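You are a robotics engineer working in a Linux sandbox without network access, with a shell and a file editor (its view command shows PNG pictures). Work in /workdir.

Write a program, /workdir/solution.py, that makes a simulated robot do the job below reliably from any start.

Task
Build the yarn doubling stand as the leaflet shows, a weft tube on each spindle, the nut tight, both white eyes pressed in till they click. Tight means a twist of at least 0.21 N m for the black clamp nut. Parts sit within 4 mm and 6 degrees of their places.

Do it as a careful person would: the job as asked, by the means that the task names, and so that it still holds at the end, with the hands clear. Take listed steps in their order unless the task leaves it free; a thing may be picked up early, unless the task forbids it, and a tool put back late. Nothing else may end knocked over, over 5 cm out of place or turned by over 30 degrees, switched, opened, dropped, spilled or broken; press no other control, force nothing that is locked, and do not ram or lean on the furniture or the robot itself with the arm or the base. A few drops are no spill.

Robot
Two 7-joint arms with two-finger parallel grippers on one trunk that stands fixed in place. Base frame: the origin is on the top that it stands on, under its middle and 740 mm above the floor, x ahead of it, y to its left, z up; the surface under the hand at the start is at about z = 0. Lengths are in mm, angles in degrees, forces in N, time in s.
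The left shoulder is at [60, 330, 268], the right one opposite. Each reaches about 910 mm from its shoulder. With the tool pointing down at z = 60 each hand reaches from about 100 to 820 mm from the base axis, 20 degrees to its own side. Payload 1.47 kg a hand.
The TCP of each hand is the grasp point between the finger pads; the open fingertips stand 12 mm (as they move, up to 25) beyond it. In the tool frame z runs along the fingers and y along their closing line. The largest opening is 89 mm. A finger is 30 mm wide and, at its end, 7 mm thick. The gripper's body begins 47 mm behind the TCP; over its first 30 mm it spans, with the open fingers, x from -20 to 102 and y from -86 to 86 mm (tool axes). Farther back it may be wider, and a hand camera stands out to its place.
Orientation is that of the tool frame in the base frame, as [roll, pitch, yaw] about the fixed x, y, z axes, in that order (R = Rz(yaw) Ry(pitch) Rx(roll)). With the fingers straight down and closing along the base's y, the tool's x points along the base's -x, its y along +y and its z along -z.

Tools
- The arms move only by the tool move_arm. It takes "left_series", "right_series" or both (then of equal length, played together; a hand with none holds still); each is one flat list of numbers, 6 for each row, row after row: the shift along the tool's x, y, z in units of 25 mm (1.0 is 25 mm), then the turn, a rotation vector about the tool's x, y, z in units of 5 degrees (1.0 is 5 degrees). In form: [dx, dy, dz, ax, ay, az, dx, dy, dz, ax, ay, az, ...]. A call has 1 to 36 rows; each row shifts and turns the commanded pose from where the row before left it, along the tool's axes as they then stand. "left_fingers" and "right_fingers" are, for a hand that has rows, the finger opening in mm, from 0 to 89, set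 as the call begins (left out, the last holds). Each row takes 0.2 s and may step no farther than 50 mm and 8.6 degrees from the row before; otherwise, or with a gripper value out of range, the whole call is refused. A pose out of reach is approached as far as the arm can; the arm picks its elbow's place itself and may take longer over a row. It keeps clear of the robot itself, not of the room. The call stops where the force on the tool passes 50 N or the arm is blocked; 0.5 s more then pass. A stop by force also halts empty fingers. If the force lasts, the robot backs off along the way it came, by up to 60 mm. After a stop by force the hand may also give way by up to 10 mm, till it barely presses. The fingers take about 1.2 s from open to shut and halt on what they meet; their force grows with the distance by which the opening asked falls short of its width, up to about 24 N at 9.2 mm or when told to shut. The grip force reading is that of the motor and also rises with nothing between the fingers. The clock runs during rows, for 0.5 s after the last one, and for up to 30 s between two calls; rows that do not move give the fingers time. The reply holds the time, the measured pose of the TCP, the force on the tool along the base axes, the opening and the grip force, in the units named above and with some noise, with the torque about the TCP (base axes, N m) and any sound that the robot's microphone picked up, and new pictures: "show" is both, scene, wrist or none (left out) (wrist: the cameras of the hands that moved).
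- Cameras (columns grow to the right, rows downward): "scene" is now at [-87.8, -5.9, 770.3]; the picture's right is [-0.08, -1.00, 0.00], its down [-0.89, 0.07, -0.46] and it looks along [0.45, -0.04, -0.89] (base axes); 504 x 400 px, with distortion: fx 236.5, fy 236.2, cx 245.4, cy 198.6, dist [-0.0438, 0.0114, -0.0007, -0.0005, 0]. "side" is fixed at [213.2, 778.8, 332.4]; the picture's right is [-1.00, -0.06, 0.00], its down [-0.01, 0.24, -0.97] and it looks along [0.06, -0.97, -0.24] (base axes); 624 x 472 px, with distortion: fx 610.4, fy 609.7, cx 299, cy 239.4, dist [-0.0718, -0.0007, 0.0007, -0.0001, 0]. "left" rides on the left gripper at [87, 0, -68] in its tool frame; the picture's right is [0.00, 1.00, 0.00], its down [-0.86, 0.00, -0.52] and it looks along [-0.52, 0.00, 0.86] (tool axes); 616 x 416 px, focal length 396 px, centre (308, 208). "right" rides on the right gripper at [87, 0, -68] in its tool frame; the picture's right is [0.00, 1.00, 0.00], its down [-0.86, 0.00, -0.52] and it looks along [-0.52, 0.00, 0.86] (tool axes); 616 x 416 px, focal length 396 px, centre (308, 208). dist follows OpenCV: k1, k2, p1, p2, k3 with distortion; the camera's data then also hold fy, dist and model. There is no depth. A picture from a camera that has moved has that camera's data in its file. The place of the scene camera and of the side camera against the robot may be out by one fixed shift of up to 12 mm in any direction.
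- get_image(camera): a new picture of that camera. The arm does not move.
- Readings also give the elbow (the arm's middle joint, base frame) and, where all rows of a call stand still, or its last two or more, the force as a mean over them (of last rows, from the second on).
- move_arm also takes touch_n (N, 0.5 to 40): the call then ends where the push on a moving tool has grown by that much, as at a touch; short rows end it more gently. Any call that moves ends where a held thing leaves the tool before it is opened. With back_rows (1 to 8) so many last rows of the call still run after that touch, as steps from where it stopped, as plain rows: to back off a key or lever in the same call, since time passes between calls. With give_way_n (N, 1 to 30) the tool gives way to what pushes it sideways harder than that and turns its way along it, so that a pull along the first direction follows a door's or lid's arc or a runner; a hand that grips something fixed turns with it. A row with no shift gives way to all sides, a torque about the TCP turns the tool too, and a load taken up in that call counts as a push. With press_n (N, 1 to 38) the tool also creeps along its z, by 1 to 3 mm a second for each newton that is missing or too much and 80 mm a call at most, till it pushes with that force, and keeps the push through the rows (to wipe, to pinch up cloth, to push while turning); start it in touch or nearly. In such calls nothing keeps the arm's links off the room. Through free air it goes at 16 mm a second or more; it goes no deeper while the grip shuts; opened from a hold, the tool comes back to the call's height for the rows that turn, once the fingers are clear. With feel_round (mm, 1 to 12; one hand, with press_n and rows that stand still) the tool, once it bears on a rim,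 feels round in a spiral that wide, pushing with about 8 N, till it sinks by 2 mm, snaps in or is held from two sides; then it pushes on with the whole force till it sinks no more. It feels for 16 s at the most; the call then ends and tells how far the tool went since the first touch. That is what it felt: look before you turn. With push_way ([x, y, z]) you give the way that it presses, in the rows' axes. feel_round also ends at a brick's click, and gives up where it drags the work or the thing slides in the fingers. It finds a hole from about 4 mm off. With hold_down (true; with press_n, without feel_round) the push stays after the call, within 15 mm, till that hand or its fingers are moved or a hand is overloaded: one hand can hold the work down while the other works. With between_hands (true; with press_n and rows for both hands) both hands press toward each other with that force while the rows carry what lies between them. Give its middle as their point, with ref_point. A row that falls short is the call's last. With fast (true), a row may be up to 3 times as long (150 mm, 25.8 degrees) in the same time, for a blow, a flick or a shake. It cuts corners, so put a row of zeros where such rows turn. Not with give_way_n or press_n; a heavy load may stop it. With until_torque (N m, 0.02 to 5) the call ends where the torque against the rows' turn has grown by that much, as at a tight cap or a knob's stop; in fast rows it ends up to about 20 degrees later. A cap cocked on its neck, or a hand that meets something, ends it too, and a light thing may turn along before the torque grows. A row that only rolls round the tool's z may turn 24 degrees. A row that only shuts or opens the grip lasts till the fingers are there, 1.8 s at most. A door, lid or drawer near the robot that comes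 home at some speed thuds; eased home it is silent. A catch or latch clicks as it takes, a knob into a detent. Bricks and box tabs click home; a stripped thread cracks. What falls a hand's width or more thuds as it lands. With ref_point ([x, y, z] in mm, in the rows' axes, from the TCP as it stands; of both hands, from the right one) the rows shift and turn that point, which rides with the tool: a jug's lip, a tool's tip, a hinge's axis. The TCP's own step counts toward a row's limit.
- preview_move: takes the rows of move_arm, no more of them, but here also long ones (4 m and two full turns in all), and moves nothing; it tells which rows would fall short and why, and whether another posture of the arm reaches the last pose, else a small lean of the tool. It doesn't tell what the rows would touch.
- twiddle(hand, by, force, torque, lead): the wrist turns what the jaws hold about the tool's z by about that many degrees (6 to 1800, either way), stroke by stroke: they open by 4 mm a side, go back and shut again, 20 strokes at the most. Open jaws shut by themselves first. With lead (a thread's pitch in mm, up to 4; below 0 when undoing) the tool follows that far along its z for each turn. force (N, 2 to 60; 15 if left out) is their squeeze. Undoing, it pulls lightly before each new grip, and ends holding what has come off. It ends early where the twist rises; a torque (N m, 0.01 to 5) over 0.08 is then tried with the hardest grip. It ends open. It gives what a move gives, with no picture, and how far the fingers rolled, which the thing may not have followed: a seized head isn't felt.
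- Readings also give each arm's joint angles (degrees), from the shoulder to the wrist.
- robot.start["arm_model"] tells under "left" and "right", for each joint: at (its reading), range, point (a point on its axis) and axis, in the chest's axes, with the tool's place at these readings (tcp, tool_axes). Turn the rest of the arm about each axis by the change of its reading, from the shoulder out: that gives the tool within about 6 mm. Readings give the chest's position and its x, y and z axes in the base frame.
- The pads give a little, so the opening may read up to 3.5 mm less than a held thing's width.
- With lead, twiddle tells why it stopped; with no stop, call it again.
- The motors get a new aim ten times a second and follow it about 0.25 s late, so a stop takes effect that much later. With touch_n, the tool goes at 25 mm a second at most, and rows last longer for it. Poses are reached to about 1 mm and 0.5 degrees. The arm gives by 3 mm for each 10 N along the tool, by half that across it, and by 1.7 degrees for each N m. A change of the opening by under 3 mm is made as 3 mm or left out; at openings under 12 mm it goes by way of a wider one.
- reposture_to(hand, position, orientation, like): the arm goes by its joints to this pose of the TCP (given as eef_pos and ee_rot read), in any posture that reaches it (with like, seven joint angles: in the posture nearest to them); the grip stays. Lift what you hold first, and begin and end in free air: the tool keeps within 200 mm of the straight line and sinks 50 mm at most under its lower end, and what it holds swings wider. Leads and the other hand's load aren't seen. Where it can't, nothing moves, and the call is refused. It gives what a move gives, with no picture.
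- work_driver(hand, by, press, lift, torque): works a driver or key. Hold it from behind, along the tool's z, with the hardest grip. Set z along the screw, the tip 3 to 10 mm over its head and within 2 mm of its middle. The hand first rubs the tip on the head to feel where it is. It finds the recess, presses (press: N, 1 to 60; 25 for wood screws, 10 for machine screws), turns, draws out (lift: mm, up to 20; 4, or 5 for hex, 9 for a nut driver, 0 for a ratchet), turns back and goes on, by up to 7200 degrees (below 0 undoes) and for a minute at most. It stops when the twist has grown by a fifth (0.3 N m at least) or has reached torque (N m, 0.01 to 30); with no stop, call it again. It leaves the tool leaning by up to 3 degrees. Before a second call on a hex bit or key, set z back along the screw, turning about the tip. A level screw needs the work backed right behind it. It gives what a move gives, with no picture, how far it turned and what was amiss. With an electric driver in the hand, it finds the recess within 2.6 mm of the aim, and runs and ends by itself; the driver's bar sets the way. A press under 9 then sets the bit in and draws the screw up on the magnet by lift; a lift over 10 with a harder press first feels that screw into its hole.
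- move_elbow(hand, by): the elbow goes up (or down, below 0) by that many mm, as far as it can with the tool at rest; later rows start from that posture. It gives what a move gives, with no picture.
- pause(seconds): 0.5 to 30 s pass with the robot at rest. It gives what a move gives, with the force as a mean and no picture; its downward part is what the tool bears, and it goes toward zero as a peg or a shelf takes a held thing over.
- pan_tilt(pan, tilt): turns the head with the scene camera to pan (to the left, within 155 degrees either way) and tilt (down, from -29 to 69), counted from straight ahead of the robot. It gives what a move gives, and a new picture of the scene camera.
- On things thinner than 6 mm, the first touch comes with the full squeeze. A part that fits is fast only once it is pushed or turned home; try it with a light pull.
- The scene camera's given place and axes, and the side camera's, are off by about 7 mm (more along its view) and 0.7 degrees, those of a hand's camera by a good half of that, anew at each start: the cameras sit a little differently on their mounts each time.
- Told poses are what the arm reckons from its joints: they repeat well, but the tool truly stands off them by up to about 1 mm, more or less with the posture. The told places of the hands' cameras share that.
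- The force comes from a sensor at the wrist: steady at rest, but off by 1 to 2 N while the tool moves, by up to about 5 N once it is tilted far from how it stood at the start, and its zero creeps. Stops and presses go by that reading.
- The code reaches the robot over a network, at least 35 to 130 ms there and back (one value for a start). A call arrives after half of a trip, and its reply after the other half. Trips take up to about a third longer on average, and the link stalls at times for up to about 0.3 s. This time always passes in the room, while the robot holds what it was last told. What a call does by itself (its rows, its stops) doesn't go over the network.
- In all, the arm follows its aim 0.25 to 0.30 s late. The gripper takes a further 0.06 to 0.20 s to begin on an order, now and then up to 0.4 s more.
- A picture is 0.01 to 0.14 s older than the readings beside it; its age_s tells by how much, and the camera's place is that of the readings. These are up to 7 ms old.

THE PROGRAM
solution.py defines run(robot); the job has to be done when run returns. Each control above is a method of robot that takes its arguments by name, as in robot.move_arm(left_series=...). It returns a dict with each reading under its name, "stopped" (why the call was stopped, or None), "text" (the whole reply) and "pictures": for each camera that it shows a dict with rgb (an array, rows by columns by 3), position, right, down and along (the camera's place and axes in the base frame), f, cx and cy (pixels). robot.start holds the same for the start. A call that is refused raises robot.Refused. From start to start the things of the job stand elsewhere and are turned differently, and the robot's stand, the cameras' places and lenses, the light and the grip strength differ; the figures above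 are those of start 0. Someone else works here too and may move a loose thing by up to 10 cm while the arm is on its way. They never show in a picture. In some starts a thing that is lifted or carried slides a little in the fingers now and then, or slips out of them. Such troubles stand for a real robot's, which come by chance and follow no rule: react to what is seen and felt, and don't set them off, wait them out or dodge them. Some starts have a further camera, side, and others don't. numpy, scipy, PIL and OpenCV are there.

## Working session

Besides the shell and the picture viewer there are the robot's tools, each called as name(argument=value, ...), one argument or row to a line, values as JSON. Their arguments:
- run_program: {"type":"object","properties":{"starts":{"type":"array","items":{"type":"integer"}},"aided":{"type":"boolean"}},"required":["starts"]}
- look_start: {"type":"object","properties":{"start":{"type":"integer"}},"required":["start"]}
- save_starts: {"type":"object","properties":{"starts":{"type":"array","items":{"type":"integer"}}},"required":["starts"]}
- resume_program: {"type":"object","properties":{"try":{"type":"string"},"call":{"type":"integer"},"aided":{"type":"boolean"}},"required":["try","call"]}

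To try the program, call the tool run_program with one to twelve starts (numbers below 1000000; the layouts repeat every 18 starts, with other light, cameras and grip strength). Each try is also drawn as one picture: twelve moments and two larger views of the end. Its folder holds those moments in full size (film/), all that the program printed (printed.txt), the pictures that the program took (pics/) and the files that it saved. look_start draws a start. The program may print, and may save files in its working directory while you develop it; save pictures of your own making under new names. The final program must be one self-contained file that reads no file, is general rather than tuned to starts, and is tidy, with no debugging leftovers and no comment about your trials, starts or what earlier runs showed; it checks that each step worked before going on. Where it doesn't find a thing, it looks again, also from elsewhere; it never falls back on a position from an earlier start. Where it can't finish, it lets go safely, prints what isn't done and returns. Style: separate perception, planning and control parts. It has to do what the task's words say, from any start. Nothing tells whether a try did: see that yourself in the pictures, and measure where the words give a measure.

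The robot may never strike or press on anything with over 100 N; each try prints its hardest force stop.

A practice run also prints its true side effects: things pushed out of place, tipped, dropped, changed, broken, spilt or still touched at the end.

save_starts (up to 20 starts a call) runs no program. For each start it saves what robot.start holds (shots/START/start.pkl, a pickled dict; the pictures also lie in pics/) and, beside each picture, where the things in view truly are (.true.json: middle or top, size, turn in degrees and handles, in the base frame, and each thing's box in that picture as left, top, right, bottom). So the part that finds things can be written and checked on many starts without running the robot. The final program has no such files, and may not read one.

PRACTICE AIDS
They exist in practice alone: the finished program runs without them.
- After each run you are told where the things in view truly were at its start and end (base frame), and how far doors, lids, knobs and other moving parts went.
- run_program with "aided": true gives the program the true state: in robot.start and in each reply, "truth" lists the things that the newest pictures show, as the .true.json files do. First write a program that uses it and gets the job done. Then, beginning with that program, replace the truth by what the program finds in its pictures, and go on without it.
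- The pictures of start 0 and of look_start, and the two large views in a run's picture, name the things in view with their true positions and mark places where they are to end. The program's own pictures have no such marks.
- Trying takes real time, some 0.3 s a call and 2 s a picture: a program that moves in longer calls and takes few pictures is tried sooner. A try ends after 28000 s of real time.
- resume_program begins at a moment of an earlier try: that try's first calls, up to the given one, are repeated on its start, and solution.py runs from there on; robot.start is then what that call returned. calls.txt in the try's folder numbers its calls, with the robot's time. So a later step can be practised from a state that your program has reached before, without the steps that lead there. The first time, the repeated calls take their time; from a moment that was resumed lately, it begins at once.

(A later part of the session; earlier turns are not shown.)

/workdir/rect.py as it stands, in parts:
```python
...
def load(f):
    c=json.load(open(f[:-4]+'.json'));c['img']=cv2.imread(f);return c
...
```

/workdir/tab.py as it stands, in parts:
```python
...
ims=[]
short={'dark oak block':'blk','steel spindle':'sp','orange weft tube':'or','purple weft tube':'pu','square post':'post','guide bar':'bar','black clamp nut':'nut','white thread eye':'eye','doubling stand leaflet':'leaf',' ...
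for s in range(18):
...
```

View /workdir/pics/a.png

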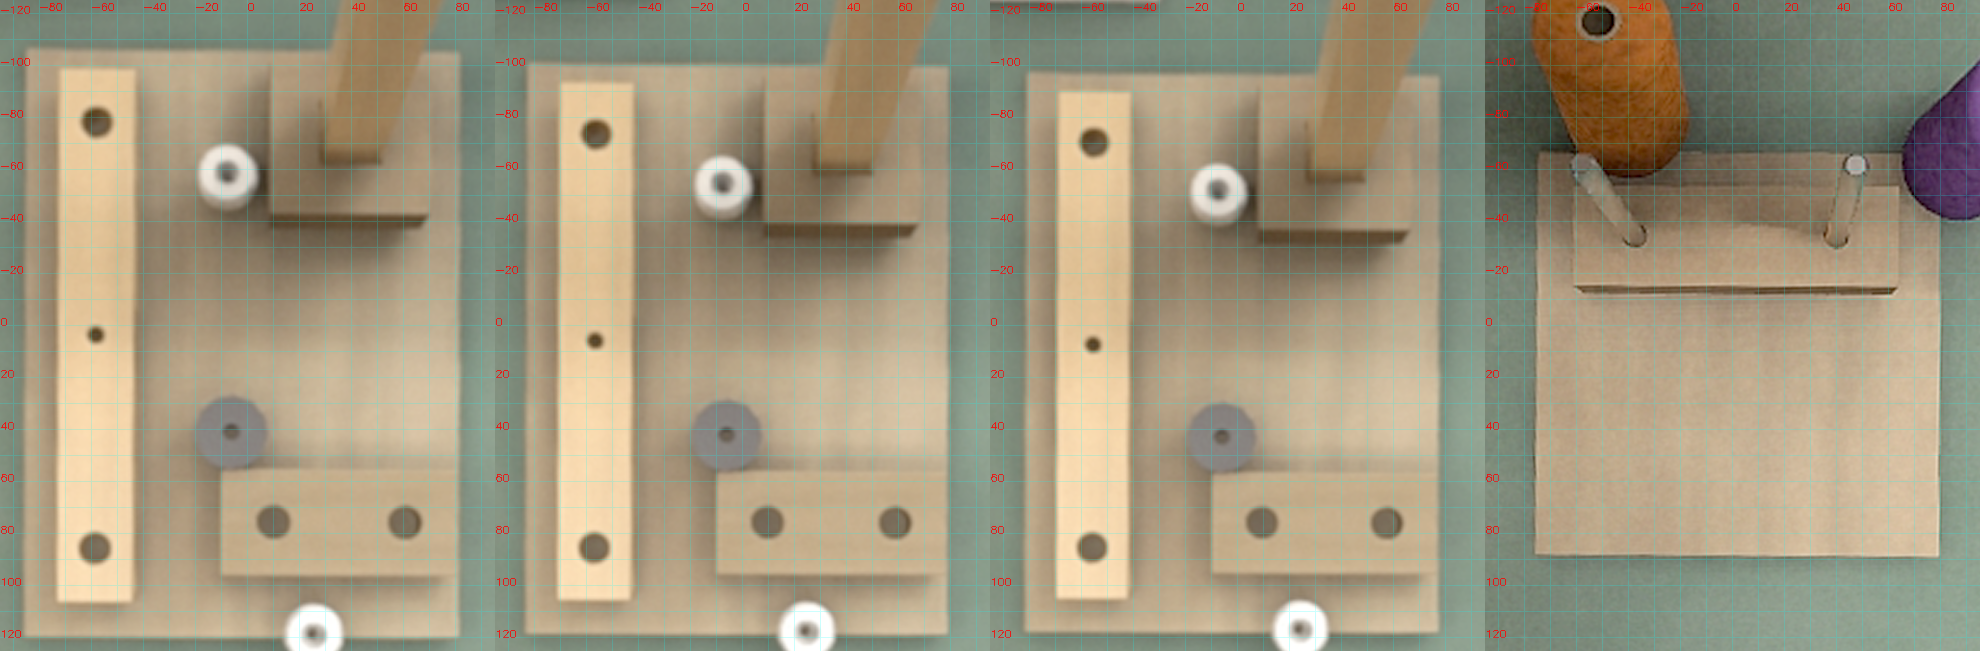

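View /workdir/pics/b.png

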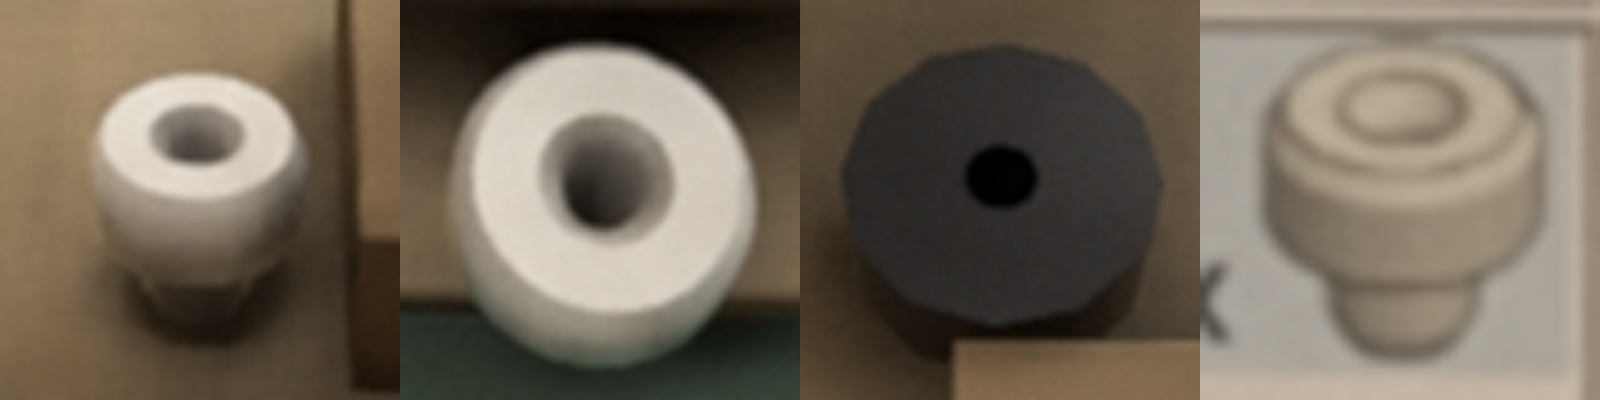

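```bash
cd /workdir; mkdir -p src; cat > src/a_geo.py <<'E'
"""Builds the yarn doubling stand: spindles, weft tubes, post, guide bar, clamp nut, thread eyes.

The file has five parts: geometry and shapes, perception, planning, control, and the job.
Lengths are in mm, angles in degrees, forces in N; a pose is a 4 x 4 matrix in the base frame.
"""
import itertools
from functools import cached_property

import cv2
import numpy as np
from scipy.optimize import least_squares
from scipy.spatial.transform import Rotation

# ======================================================================================
# Geometry and shapes
# ======================================================================================

X, Y, Z = np.eye(3)


def norm(v):
    return np.linalg.norm(v, axis=-1)


def unit(v):
    v = np.asarray(v, float)
    return v / (norm(v)[..., None] + 1e-12)


def turn(axis, angle=1.0):
    return Rotation.from_rotvec(np.asarray(axis, float) * angle, degrees=True).as_matrix()


def turn_vector(rotation):
    return Rotation.from_matrix(rotation[:3, :3]).as_rotvec(degrees=True)


def angle_between(a, b):
    return float(np.degrees(np.arccos(np.clip(unit(a) @ unit(b), -1, 1))))


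def turn_onto(a, b):
    """The smallest rotation that takes direction a to direction b."""
    axis = np.cross(a, b)
    if norm(axis) < 1e-9:
        axis = np.cross(a, X if abs(unit(a)[0]) < 0.9 else Y)
    return turn(unit(axis), angle_between(a, b))


def bearing(v):
    return float(np.degrees(np.arctan2(v[1], v[0])))


def wrap(angle, period=360):
    return (angle + period / 2) % period - period / 2


def frame(position=(0, 0, 0), rotation=np.eye(3)):
    pose = np.eye(4)
    pose[:3, :3], pose[:3, 3] = rotation[:3, :3], position
    return pose


def inverse(pose):
    return frame(-pose[:3, 3] @ pose[:3, :3], pose[:3, :3].T)


def carry(pose, points):
    return np.asarray(points, float) @ pose[:3, :3].T + pose[:3, 3]


def shifted(pose, shift):
    return frame(pose[:3, 3] + shift, pose)


def nudged(pose, step):
    """The pose shifted by step[:3] and turned about its own origin by step[3:]."""
    return frame(pose[:3, 3] + step[:3], turn(step[3:]) @ pose[:3, :3])


def difference(pose, origin):
    return np.r_[pose[:3, 3] - origin[:3, 3], turn_vector(pose[:3, :3] @ origin[:3, :3].T)]


class Solid:
    """A box, or a cylinder about its own z, given by its pose and half sizes."""

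    def __init__(self, pose, half, round_=False):
        self.pose, self.half, self.round = pose, np.array(half, float), round_

    def at(self, pose):
        return Solid(pose @ self.pose, self.half, self.round)

    def local(self, points):
        return (points - self.pose[:3, 3]) @ self.pose[:3, :3]

    def distance(self, points):
        p = self.local(points)
        if self.round:
            q = np.stack([np.hypot(p[..., 0], p[..., 1]), abs(p[..., 2])], -1) - self.half[1:]
        else:
            q = abs(p) - self.half
        return norm(np.maximum(q, 0)) + np.minimum(q.max(-1), 0)

    def hides(self, points, eye, grow):
        """Which of the lines from the eye to the points pass through the grown solid."""
        start = self.local(eye)
        way = self.local(points) - start + 1e-9
        half = self.half + grow
        a, b = (-half - start) / way, (half - start) / way
        enter, leave = np.minimum(a, b).max(-1), np.maximum(a, b).min(-1)
        if self.round:
            length = (way[:, :2] ** 2).sum(-1)
            middle = -(way[:, :2] @ start[:2]) / length
            square = middle ** 2 - (start[:2] @ start[:2] - half[0] ** 2) / length
            chord = np.sqrt(np.maximum(square, 0))
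            enter, leave = np.maximum(enter, middle - chord), np.minimum(leave, middle + chord)
        return np.maximum(enter, 0) < np.minimum(leave, 1)

    def skin(self, spacing):
        """Points on the surface."""
        ticks = [np.linspace(-1, 1, int(np.ceil(2 * h / spacing)) + 1) for h in self.half]
        p = np.stack(np.meshgrid(*ticks), -1).reshape(-1, 3)
        p = p[abs(p).max(1) > 0.999]
        if self.round:
            p[:, :2] = unit(p[:, :2]) * abs(p[:, :2]).max(1, keepdims=True)
        return carry(self.pose, p * self.half)


def box(centre, size):
    return Solid(frame(centre), np.array(size) / 2)


def cylinder(radius, low, high, centre=(0, 0)):
    return Solid(frame((*centre, (low + high) / 2)), (radius, radius, (high - low) / 2), True)


SHARP, SMOOTH, RIM = 0, 1, 2


class Shape:
    """A rigid thing: solids for clearance and hiding, and the edges that a camera can see."""

    def __init__(self, colour, solids, spacing):
        self.colour, self.solids, self.spacing = colour, solids, spacing
        self.creases = np.zeros((0, 13))    # point, tangent, two face normals, kind
        self.rings = np.zeros((0, 4))       # radius, z and normal (radial, axial) on a round face
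        self.skin = np.vstack([solid.skin(max(spacing, 3)) for solid in solids])
        self.half = abs(self.skin).max(0)
        self.reach = norm(self.skin).max()

    def at(self, pose):
        return [solid.at(pose) for solid in self.solids]

    def lowest(self, pose):
        return carry(pose, self.skin)[:, 2].min()

    def _add(self, points, tangent, first, second, kind):
        columns = [np.broadcast_to(c, points.shape) for c in (points, tangent, first, second)]
        self.creases = np.vstack([self.creases, np.c_[(*columns, np.full(len(points), kind))]])

    def line(self, a, b, first, second, kind=SHARP):
        a, b = np.array(a, float), np.array(b, float)
        count = max(6, int(norm(b - a) / self.spacing))
        along = (np.arange(count) + 1) / (count + 1)
        self._add(a + along[:, None] * (b - a), unit(b - a), first, second, kind)
        return self

    def box_edges(self, solid, foot=True):
        for i, j, k in ((0, 1, 2), (1, 2, 0), (2, 0, 1)):
            for s, t in itertools.product((-1, 1), repeat=2):
                first, second, way = s * np.eye(3)[j], t * np.eye(3)[k], np.eye(3)[i] * solid.half
                middle = solid.pose[:3, 3] + (first + second) * solid.half
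                if foot or (first + second)[2] > 0:
                    self.line(middle - way, middle + way, first, second)
        return self

    def circle(self, centre, radius, first, second, kind):
        """A round edge; the normals of its two faces are given as (radial, axial)."""
        angles = np.linspace(0, 2 * np.pi, max(16, int(2 * np.pi * radius / self.spacing)), False)
        radial = np.c_[np.cos(angles), np.sin(angles), 0 * angles]
        self._add(centre + radius * radial, np.cross(Z, radial), first[0] * radial + first[1] * Z,
                  second[0] * radial + second[1] * Z, kind)
        return self

    def hole(self, centre, radius, facing=1):
        return self.circle(np.array(centre, float), radius, (0, facing), (0, facing), RIM)

    def square_hole(self, centre, side):
        for out in (X, Y, -X, -Y):
            middle, way = np.array(centre) + out * side / 2, np.cross(Z, out) * side / 2
            self.line(middle - way, middle + way, Z, Z, RIM)
        return self

    def lathe(self, profile):
        """A turned outline, as (radius, z) from the bottom face up to the top face."""
        profile = np.array(profile, float)
        steps = np.diff(profile, axis=0)
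        normals = np.vstack([(0, -1), unit(np.c_[steps[:, 1], -steps[:, 0]]), (0, 1)])
        for (radius, z), below, above in zip(profile, normals, normals[1:]):
            if below[0] * above[1] - below[1] * above[0] > 0:
                flat = max(abs(below[1]), abs(above[1])) > 0.99
                self.circle(z * Z, radius, below, above, SHARP if flat else SMOOTH)
        for start, step, normal in zip(profile, steps, normals[1:]):
            count = int(round(abs(step[1]) / self.spacing))
            for share in (np.arange(count) + 0.5) / max(count, 1):
                self.rings = np.vstack([self.rings, np.r_[start + share * step, normal]])
        return self

    def edges(self, eye):
        """Edges seen from an eye in the shape's frame: point, tangent, outward, outline, rim."""
        point, tangent, first, second = (self.creases[:, i:i + 3] for i in (0, 3, 6, 9))
        kind = self.creases[:, 12]
        sight = unit(eye - point)
        a, b = (first * sight).sum(1), (second * sight).sum(1)
        outline, rim = a * b < 0, kind == RIM
        seen = outline | ((kind == SHARP) & (np.minimum(a, b) > 0.12)) | (rim & (a > 0.3))
        outward = np.where(rim[:, None], np.cross(tangent, Z), unit(
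            first * abs(b)[:, None] + second * abs(a)[:, None]))
        rows = [np.c_[point, tangent, outward, outline, rim][seen]]
        radius, z, across, along = self.rings.T
        cosine = (radius - along / across * (eye[2] - z)) / (np.hypot(*eye[:2]) + 1e-9)
        for sign in (-1, 1):
            angle = np.arctan2(eye[1], eye[0]) + sign * np.arccos(np.clip(cosine, -1, 1))
            c, s = np.cos(angle), np.sin(angle)
            rows.append(np.c_[radius * c, radius * s, z, -along * c, -along * s, across,
                              across * c, across * s, along, 1 + 0 * z, 0 * z][abs(cosine) < 0.97])
        rows = np.vstack(rows)
        for solid in self.solids:
            rows = rows[~solid.hides(rows[:, :3], eye, -0.4)]
        return rows[:, :3], rows[:, 3:6], rows[:, 6:9], rows[:, 9] > 0, rows[:, 10] > 0


PITCH = 80          # from the post to each spindle and each eye


def make_shapes():
    block = Shape("oak", [box((0, 0, 0), (270, 130, 34))], 8)
    block.box_edges(block.solids[0], foot=False).square_hole((0, 0, 17), 23.2)
    bar = Shape("wood", [box((0, 0, 0), (200, 28, 16))], 6)
    bar.box_edges(bar.solids[0]).hole((0, 0, 8), 3.6).hole((0, 0, -4), 3.6, -1)
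    for x in (-PITCH, PITCH):
        block.hole((x, 0, 17), 4.6)
        bar.hole((x, 0, 8), 6.3).hole((x, 0, -8), 6.3, -1)
    spindle = Shape("steel", [cylinder(4, -60, 60)], 4).lathe([(4, -60), (4, 60)])
    post = Shape("wood", [box((0, 0, -10.5), (22, 22, 180)), cylinder(3, 79.5, 100.5)], 5)
    post.box_edges(post.solids[0]).lathe([(3, 79.5), (3, 100.5)])
    nut = Shape("black", [cylinder(13.75, -7.5, 7.5)], 2).lathe([(13.75, -7.5), (13.75, 7.5)])
    nut.hole((0, 0, 7.5), 3.1).hole((0, 0, -7.5), 3.1, -1)
    eye = Shape("white", [cylinder(11, -1, 8), cylinder(9.3, 7, 10), cylinder(6, -8.5, 0),
                          cylinder(4.8, -10, -7.5)], 1.6)
    eye.lathe([(4.8, -10), (6, -8.5), (6, -1), (11, -1), (11, 8), (9.3, 10)])
    eye.hole((0, 0, 10), 4.5).hole((0, 0, -10), 2.5, -1)
    fittings = Shape("wood", [box((0, 0, 3), (170, 230, 6)), box((40, 75, 13), (60, 60, 26)),
                              box((37.5, -70, 9), (95, 40, 18))], 8)
    weft = Shape("wood", [box((0, 0, 3), (170, 170, 6)), box((0, 45, 14), (130, 40, 28))], 8)
    for board in (fittings, weft):
        for solid in board.solids:
            board.box_edges(solid, foot=False)
    fittings.hole((12, -70, 18), 6.6).hole((62, -70, 18), 6.6)
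    shapes = {"block": block, "spindle": spindle, "post": post, "bar": bar, "nut": nut, "eye": eye,
              "fittings board": fittings, "weft board": weft}
    for colour in ("orange", "purple"):
        tube = Shape(colour, [cylinder(24, -34, 34), cylinder(20, -37.5, 37.5)], 4)
        tube.lathe([(20, -37.5), (24, -34), (24, 34), (20, 37.5)])
        shapes[colour + " tube"] = tube.hole((0, 0, 37.5), 6).hole((0, 0, -37.5), 6, -1)
    return shapes


SHAPES = make_shapes()
CAMERA_ALONG = unit((-0.517, 0, 0.856))
CAMERA_MOUNT = frame((86.5, 0, -67.7), np.c_[Y, np.cross(CAMERA_ALONG, Y), CAMERA_ALONG])


def fingertip(opening):
    """How far the fingertips stand beyond the TCP; they swing on links 55 mm long."""
    return np.sqrt(55 ** 2 - ((opening - 18) / 2) ** 2) - 30


def finger_solids(opening):
    tip, solids = fingertip(opening), []
    for side in (-1, 1):
        solids += [box((0, side * (opening / 2 + 3.5), tip - 7), (30, 7, 14)),
                   box((0, side * (opening / 2 + 6.5), tip - 31), (31, 13, 40)),
                   box((0, side * (opening / 2 + 15), tip - 48), (26, 26, 22)),
                   box((0, side * (opening * 0.4 + 30), tip - 66), (20, 44, 32))]
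    return solids


HAND_SOLIDS = [box((0, 0, -68), (58, 104, 42)), box((0, 0, -122), (76, 104, 66)),
               box((-48, 0, -100), (28, 38, 42)), box((90, 0, -83), (36, 28, 38)),
               box((56, 0, -112), (44, 12, 40)), cylinder(46, -290, -155)]
E
cat > src/b_see.py <<'E'


# ======================================================================================
# Perception
# ======================================================================================

def sample(image, pixels):
    """Interpolated values of an image at an array of (column, row)."""
    grid = pixels.astype(np.float32).reshape(len(pixels), -1, 2)
    values = cv2.remap(image, grid, None, cv2.INTER_LINEAR, borderMode=cv2.BORDER_REPLICATE)
    return values.reshape(pixels.shape[:-1] + image.shape[2:])


class Camera:
    """What has been learnt about one hand's camera."""

    def __init__(self):
        self.mount = CAMERA_MOUNT


class View:
    """One picture of a hand's camera, with the pose of the tool and the opening of its fingers."""

    def __init__(self, picture, camera, tool, opening):
        self.rgb, self.camera, self.tool, self.opening = picture["rgb"], camera, tool, opening
        self.focal, self.centre = picture["f"], np.array([picture["cx"], picture["cy"]]) - 0.5
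        self.size = np.array(self.rgb.shape[1::-1])
        self.fingers = [solid.at(tool) for solid in finger_solids(opening)]

    @property
    def pose(self):
        return self.tool @ self.camera.mount

    @cached_property
    def smooth(self):
        return cv2.GaussianBlur(self.rgb.astype(np.float32), (0, 0), 0.7)

    def project(self, points, pose=None):
        pose = self.pose if pose is None else pose
        p = (points - pose[:3, 3]) @ pose[:3, :3]
        return p[..., :2] / np.maximum(p[..., 2:], 1) * self.focal + self.centre

    def shows(self, points, screens=(), margin=4):
        """Which points lie in the picture, with neither a finger nor a screen in front."""
        pixels, eye = self.project(points), self.pose[:3, 3]
        seen = ((pixels > margin) & (pixels < self.size - 1 - margin)).all(-1)
        for solid in self.fingers:
            seen &= ~solid.hides(points, eye, 0.6)
        for solid in screens:
            seen &= ~solid.hides(points, eye, -0.3)
        return seen


class Contour:
    """The edges of a shape at a pose as one view should show them."""

    def __init__(self, shape, pose, view, screens=()):
        self.view = view
        edges = shape.edges(carry(inverse(pose), view.pose[:3, 3]))
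        seen = view.shows(carry(pose, edges[0]), screens)
        self.share = seen.mean() if len(seen) else 0.0
        self.local, tangent, outward, self.outline, self.rim = (e[seen] for e in edges)
        self.pixels = view.project(carry(pose, self.local))
        self.tangent = unit(view.project(carry(pose, self.local + 0.1 * tangent)) - self.pixels)
        normal = self.tangent[:, ::-1] * (1, -1)
        away = view.project(carry(pose, self.local + 0.1 * outward)) - self.pixels
        self.normal = normal * np.where((normal * away).sum(1) < 0, -1, 1)[:, None]

    def __len__(self):
        return len(self.local)

    def match(self, reach):
        """Seeks the picture's edges across the contour: their offsets (pixels) and clearness."""
        steps = np.arange(-reach - 1.5, reach + 1.6, 0.5)
        line = self.pixels[:, None] + steps[:, None] * self.normal[:, None]
        profile = sum(sample(self.view.smooth, line + side * self.tangent[:, None])
                      for side in (-1, 0, 1)) / 3
        change = profile[:, 2:] - profile[:, :-2]
        slope = norm(change)
        slope[self.rim[:, None] & (change.sum(-1) < 0)] *= 0.2
        before, here, after = slope[:, :-2], slope[:, 1:-1], slope[:, 2:]
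        contrast = here / (norm(profile[:, 2:-2]) + 40)
        clearness = contrast ** 2 / (contrast ** 2 + 0.04 ** 2) * (here >= before) * (here > after)
        merit = clearness * contrast ** 0.3 * np.exp(-0.7 * (steps[2:-2] / reach) ** 2)
        best = np.arange(len(self)), merit.argmax(1)
        bend = np.maximum(2 * here[best] - before[best] - after[best], 1e-6)
        fraction = np.clip((after[best] - before[best]) / (2 * bend), -0.5, 0.5)
        self.offset, self.clearness = steps[2:-2][best[1]] + 0.5 * fraction, clearness[best]
        self.found = self.pixels + self.offset[:, None] * self.normal
        return self

    def misfit(self, pose, camera_pose=None):
        pixels = self.view.project(carry(pose, self.local), camera_pose)
        return ((pixels - self.found) * self.normal).sum(1)

    def slopes(self, pose):
        """How the misfit changes with a nudge of the pose."""
        camera, points = self.view.pose, carry(pose, self.local)
        p = (points - camera[:3, 3]) @ camera[:3, :3]
        depthward = -(self.normal * p[:, :2]).sum(1) / p[:, 2]
        shift = np.c_[self.normal, depthward] @ camera[:3, :3].T * (self.view.focal / p[:, 2:])
        return np.c_[shift, np.radians(np.cross(points - pose[:3, 3], shift))]


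def trust(shift, spin, axes=np.eye(3)):
    """Weights of a prior on a pose, from its spread in shift and turn along the given axes."""
    spread = np.r_[np.broadcast_to(shift, 3), np.broadcast_to(spin, 3)]
    return np.kron(np.eye(2), axes[:3, :3].T) / spread[:, None]


FLAT = trust((30, 30, 0.02), (0.01, 0.01, 30))
FREE = trust(10, 15)


def contours(shape, pose, views, screens=()):
    return [c for c in (Contour(shape, pose, view, screens) for view in views) if len(c) > 7]


def fit(shape, pose, views, prior=FREE, screens=(), reaches=(6, 4, 3, 2, 1.5), anchor=None):
    """Moves a pose till the shape's edges lie on the edges in the views."""
    anchor = pose if anchor is None else anchor
    for reach in reaches:
        matched = [c.match(reach) for c in contours(shape, pose, views, screens)]
        if not matched:
            break
        weight = np.concatenate([c.clearness * np.where(c.rim, 2, 1) for c in matched])
        for _ in range(3):
            misfit = np.concatenate([c.misfit(pose) for c in matched])
            slopes = np.vstack([c.slopes(pose) for c in matched])
            weighted = slopes.T * weight / (1 + (misfit / (0.4 * reach)) ** 2) ** 2
            pull = prior.T @ prior
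            pose = nudged(pose, -np.linalg.solve(
                weighted @ slopes + pull, weighted @ misfit + pull @ difference(pose, anchor)))
    return pose
E
cat > dev.py <<'E'
import glob,pickle,time,sys
for _f in sorted(glob.glob('/workdir/src/[a-e]_*.py')): exec(compile(open(_f).read(),_f,'exec'))
np.set_printoptions(suppress=True,precision=2,linewidth=200)
KIND={'dark oak block':'block','steel spindle':'spindle','orange weft tube':'orange tube','purple weft tube':'purple tube','square post':'post','guide bar':'bar','black clamp nut':'nut','white thread eye':'eye','fittings board':'fittings board','weft board':'weft board'}
def tposes(truth):
    o=[]
    for t in truth:
        if t['name'] in KIND:
            k=KIND[t['name']];c=np.array(t['centre'],float)
            if 'board' in k:c[2]=0
            elif t['tilt'] in (0,180): c[2]=np.mean(t['foot_top_z'])
            o.append((k,frame(c,turn(Z,t['yaw'])@turn(X,180 if t['tilt']>170 else 0)),t['tilt']))
    return o
def loadrec(d,told=False):
    t,R=pickle.load(open(d+'/rec.pkl','rb'));cams={'left':Camera(),'right':Camera()};V=[]
    for r in R:
        c=r['pic'];c['rgb']=cv2.imdecode(c['rgb'],1)
        tool=frame(r['p'],r['R'])
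        if told: tool=frame(c['position'],Rotation.from_matrix(np.c_[c['right'],c['down'],c['along']]).as_matrix())@inverse(CAMERA_MOUNT)
        v=View(c,cams[r['side']],tool,r['w']);v.tag=r['tag'];v.side=r['side'];v.truth=r['truth'];v.rec=r;V.append(v)
    return t,V
def overlay(v,items,centre=None,r=None,out=400,screens=(),gamma=1):
    im=(255*(v.rgb[...,::-1]/255.)**gamma).astype('u1')
    if centre is None: s=out/616;o=np.zeros(2);sz=(out,int(416*s))
    else:
        rp=r*v.focal/norm(centre-v.pose[:3,3]);s=out/(2*rp);o=v.project(np.array(centre,float))-rp;sz=(out,out)
    im=cv2.warpAffine(im,np.array([[s,0,-o[0]*s],[0,s,-o[1]*s]]),sz,flags=cv2.INTER_CUBIC)
    for sh,T in items:
        c=Contour(sh,T,v,screens)
        for p,ol in zip((c.pixels-o)*s,c.outline): cv2.circle(im,(int(p[0]*16),int(p[1]*16)),14,(0,0,255) if ol else (255,255,0),-1,cv2.LINE_AA,4)
    return im
def sheet(ims,cols,f='pics/a.png'):
    h=max(i.shape[0] for i in ims);w=max(i.shape[1] for i in ims)
    M=np.zeros((h*((len(ims)+cols-1)//cols),w*min(cols,len(ims)),3),np.uint8)
    for k,i in enumerate(ims):M[k//cols*h:k//cols*h+i.shape[0],k%cols*w:k%cols*w+i.shape[1]]=i
    cv2.imwrite(f,M)
E
cat > t1.py <<'E'
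exec(open('dev.py').read())
for told in (False,True):
  t,V=loadrec('runs/005_start4',told)
  for side in ('left','right'):
   for extra in (0,1):
    vs=[v for v in V if v.side==side][2:];cam=vs[0].camera;cam.mount=CAMERA_MOUNT
    B=[p for k,p,_ in tposes(t) if k=='block'][0];sh=SHAPES['block']
    x=np.zeros(13)
    for v in vs:v.focal=396.4
    B0=B
    for reach in (14,10,6,3,2,1.5):
        cs=[c.match(reach) for c in contours(sh,B,vs)]
        def res(x):
            m=nudged(CAMERA_MOUNT,x[:6]);b=nudged(B0,x[6:12])
            for v in vs:v.focal=396.4+x[12]
            return np.r_[np.concatenate([c.misfit(b,c.view.tool@m)*np.sqrt(c.clearness) for c in cs]),x[:3]/4,x[3:6]/.5,x[8:11]*[1,1,1],x[12]*(.01 if extra else 100)]
        x=least_squares(res,x,loss='soft_l1',f_scale=reach*.2).x
        cam.mount=nudged(CAMERA_MOUNT,x[:6]);B=nudged(B0,x[6:12])
    print(told,side,x,'med',np.median(abs(res(x))).round(3))
    if not extra:print('   ',[difference(fit(sh,B,[v],FLAT),B)[:2] for v in vs].__repr__().replace('array',''))
    if not extra:print('    offs mm: outer %.2f round %.2f square %.2f'%tuple(np.median(np.concatenate([(c.match(1.5).offset*norm(carry(B,c.local)-c.view.pose[:3,3])/396)[f(c)] for c in contours(sh,B,vs)])) for f in (lambda c:c.outline,lambda c:c.rim&(abs(c.local[:,0])>50),lambda c:c.rim&(abs(c.local[:,0])<50))))
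E
time python3 t1.py
```

```text
False left [ 4.09  4.21 -3.03 -0.12  0.02 -0.13  0.08  0.01 -0.14  0.    0.07 -0.24 -0.  ] med 0.22
    [([0.07, 0.13]), ([ 0.11, -0.21]), ([-0.06,  0.09]), ([-0.03, -0.01]), ([-0.06,  0.06]), ([-0.11,  0.05]), ([ 0.2 , -0.28])]
    offs mm: outer -0.01 round -0.32 square -0.24
False left [ 3.78  4.24 -2.89 -0.12  0.06 -0.1   0.08  0.01 -0.02 -0.01  0.08 -0.27 -0.74] med 0.226
False right [ 3.36  1.84 -4.09 -0.44 -0.33 -0.18 -0.26 -0.03  0.7  -0.03  0.03 -0.18  0.  ] med 0.244
    [([-0.25,  0.05]), ([ 0.36, -0.52]), ([-0.16, -0.26]), ([-0.22,  0.38]), ([-0.2 , -0.07]), ([ 0.02, -0.  ]), ([ 0.04, -0.11])]
    offs mm: outer 0.02 round -0.68 square -0.50
False right [ 3.5   1.81 -4.2  -0.44 -0.34 -0.18 -0.26 -0.01  0.63 -0.05  0.05 -0.19  0.44] med 0.244
True left [ 3.85  4.75 -3.49 -0.11  0.1   0.11  0.73  0.26  0.09 -0.21  0.   -0.49  0.  ] med 0.262
    [([-0.05, -0.02]), ([-0.1 , -0.17]), ([ 0.22, -0.01]), ([-0.03,  0.05]), ([0.03, 0.13]), ([ 0.04, -0.05]), ([-0.02, -0.13])]
    offs mm: outer 0.02 round -0.35 square -0.26
True left [ 4.    4.72 -3.57 -0.11  0.08  0.1   0.73  0.25  0.01 -0.2   0.   -0.48  0.42] med 0.251
True right [ 3.56  1.97 -2.93 -0.47 -0.4  -0.04  0.29 -0.04 -0.04 -0.16 -0.07 -0.35  0.  ] med 0.336
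    [([-0. , -0.2]), ([ 0.17, -0.56]), ([-0.04,  0.17]), ([-0.17,  0.32]), ([0.18, 0.11]), ([-0.15,  0.13]), ([ 0.07, -0.16])]
    offs mm: outer 0.03 round -0.70 square -0.48
True right [ 3.74  1.98 -3.09 -0.47 -0.42 -0.03  0.29 -0.01 -0.12 -0.19 -0.05 -0.36  0.55] med 0.322
real	0m2.626s
user	0m4.217s
sys	0m0.208s
```

```bash
cd /workdir; export OMP_NUM_THREADS=1; sed -i 's/for told in (False,True)/for told in (False,)/; s/for extra in (0,1)/for extra in (0,)/' t1.py
python3 - <<'E'
s=open('src/b_see.py').read()
s=s.replace("return cv2.GaussianBlur(self.rgb.astype(np.float32), (0, 0), 0.7)","\"\"\"The picture in linear light, where blur does not shift an edge.\"\"\"\n        return cv2.GaussianBlur((self.rgb.astype(np.float32) / 255) ** 2.2, (0, 0), 0.7)")
s=s.replace("(norm(profile[:, 2:-2]) + 40)","(norm(profile[:, 2:-2]) + 0.03)").replace("0.04 ** 2","0.08 ** 2")
open('src/b_see.py','w').write(s)
E
python3 t1.py; sed -i '1i import os;os.environ["OMP_NUM_THREADS"]=os.environ["OPENBLAS_NUM_THREADS"]="1"' dev.py
```

```text
False left [ 4.17  4.21 -2.93 -0.12  0.01 -0.13  0.08 -0.03 -0.37 -0.01  0.09 -0.23 -0.  ] med 0.195
    [([0.07, 0.13]), ([ 0.11, -0.17]), ([-0.04,  0.11]), ([ 0.01, -0.03]), ([-0.04,  0.02]), ([-0.08,  0.04]), ([ 0.16, -0.21])]
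    offs mm: outer -0.04 round -0.26 square -0.17
False right [ 3.65  1.97 -3.86 -0.39 -0.39 -0.24 -0.22 -0.06  0.28 -0.08  0.09 -0.11 -0.  ] med 0.201
    [([-0.1 ,  0.19]), ([ 0.16, -0.23]), ([-0.06, -0.06]), ([0.05, 0.03]), ([-0.04, -0.08]), ([ 0.13, -0.07]), ([-0.09,  0.11])]
    offs mm: outer -0.04 round -0.33 square -0.17
```

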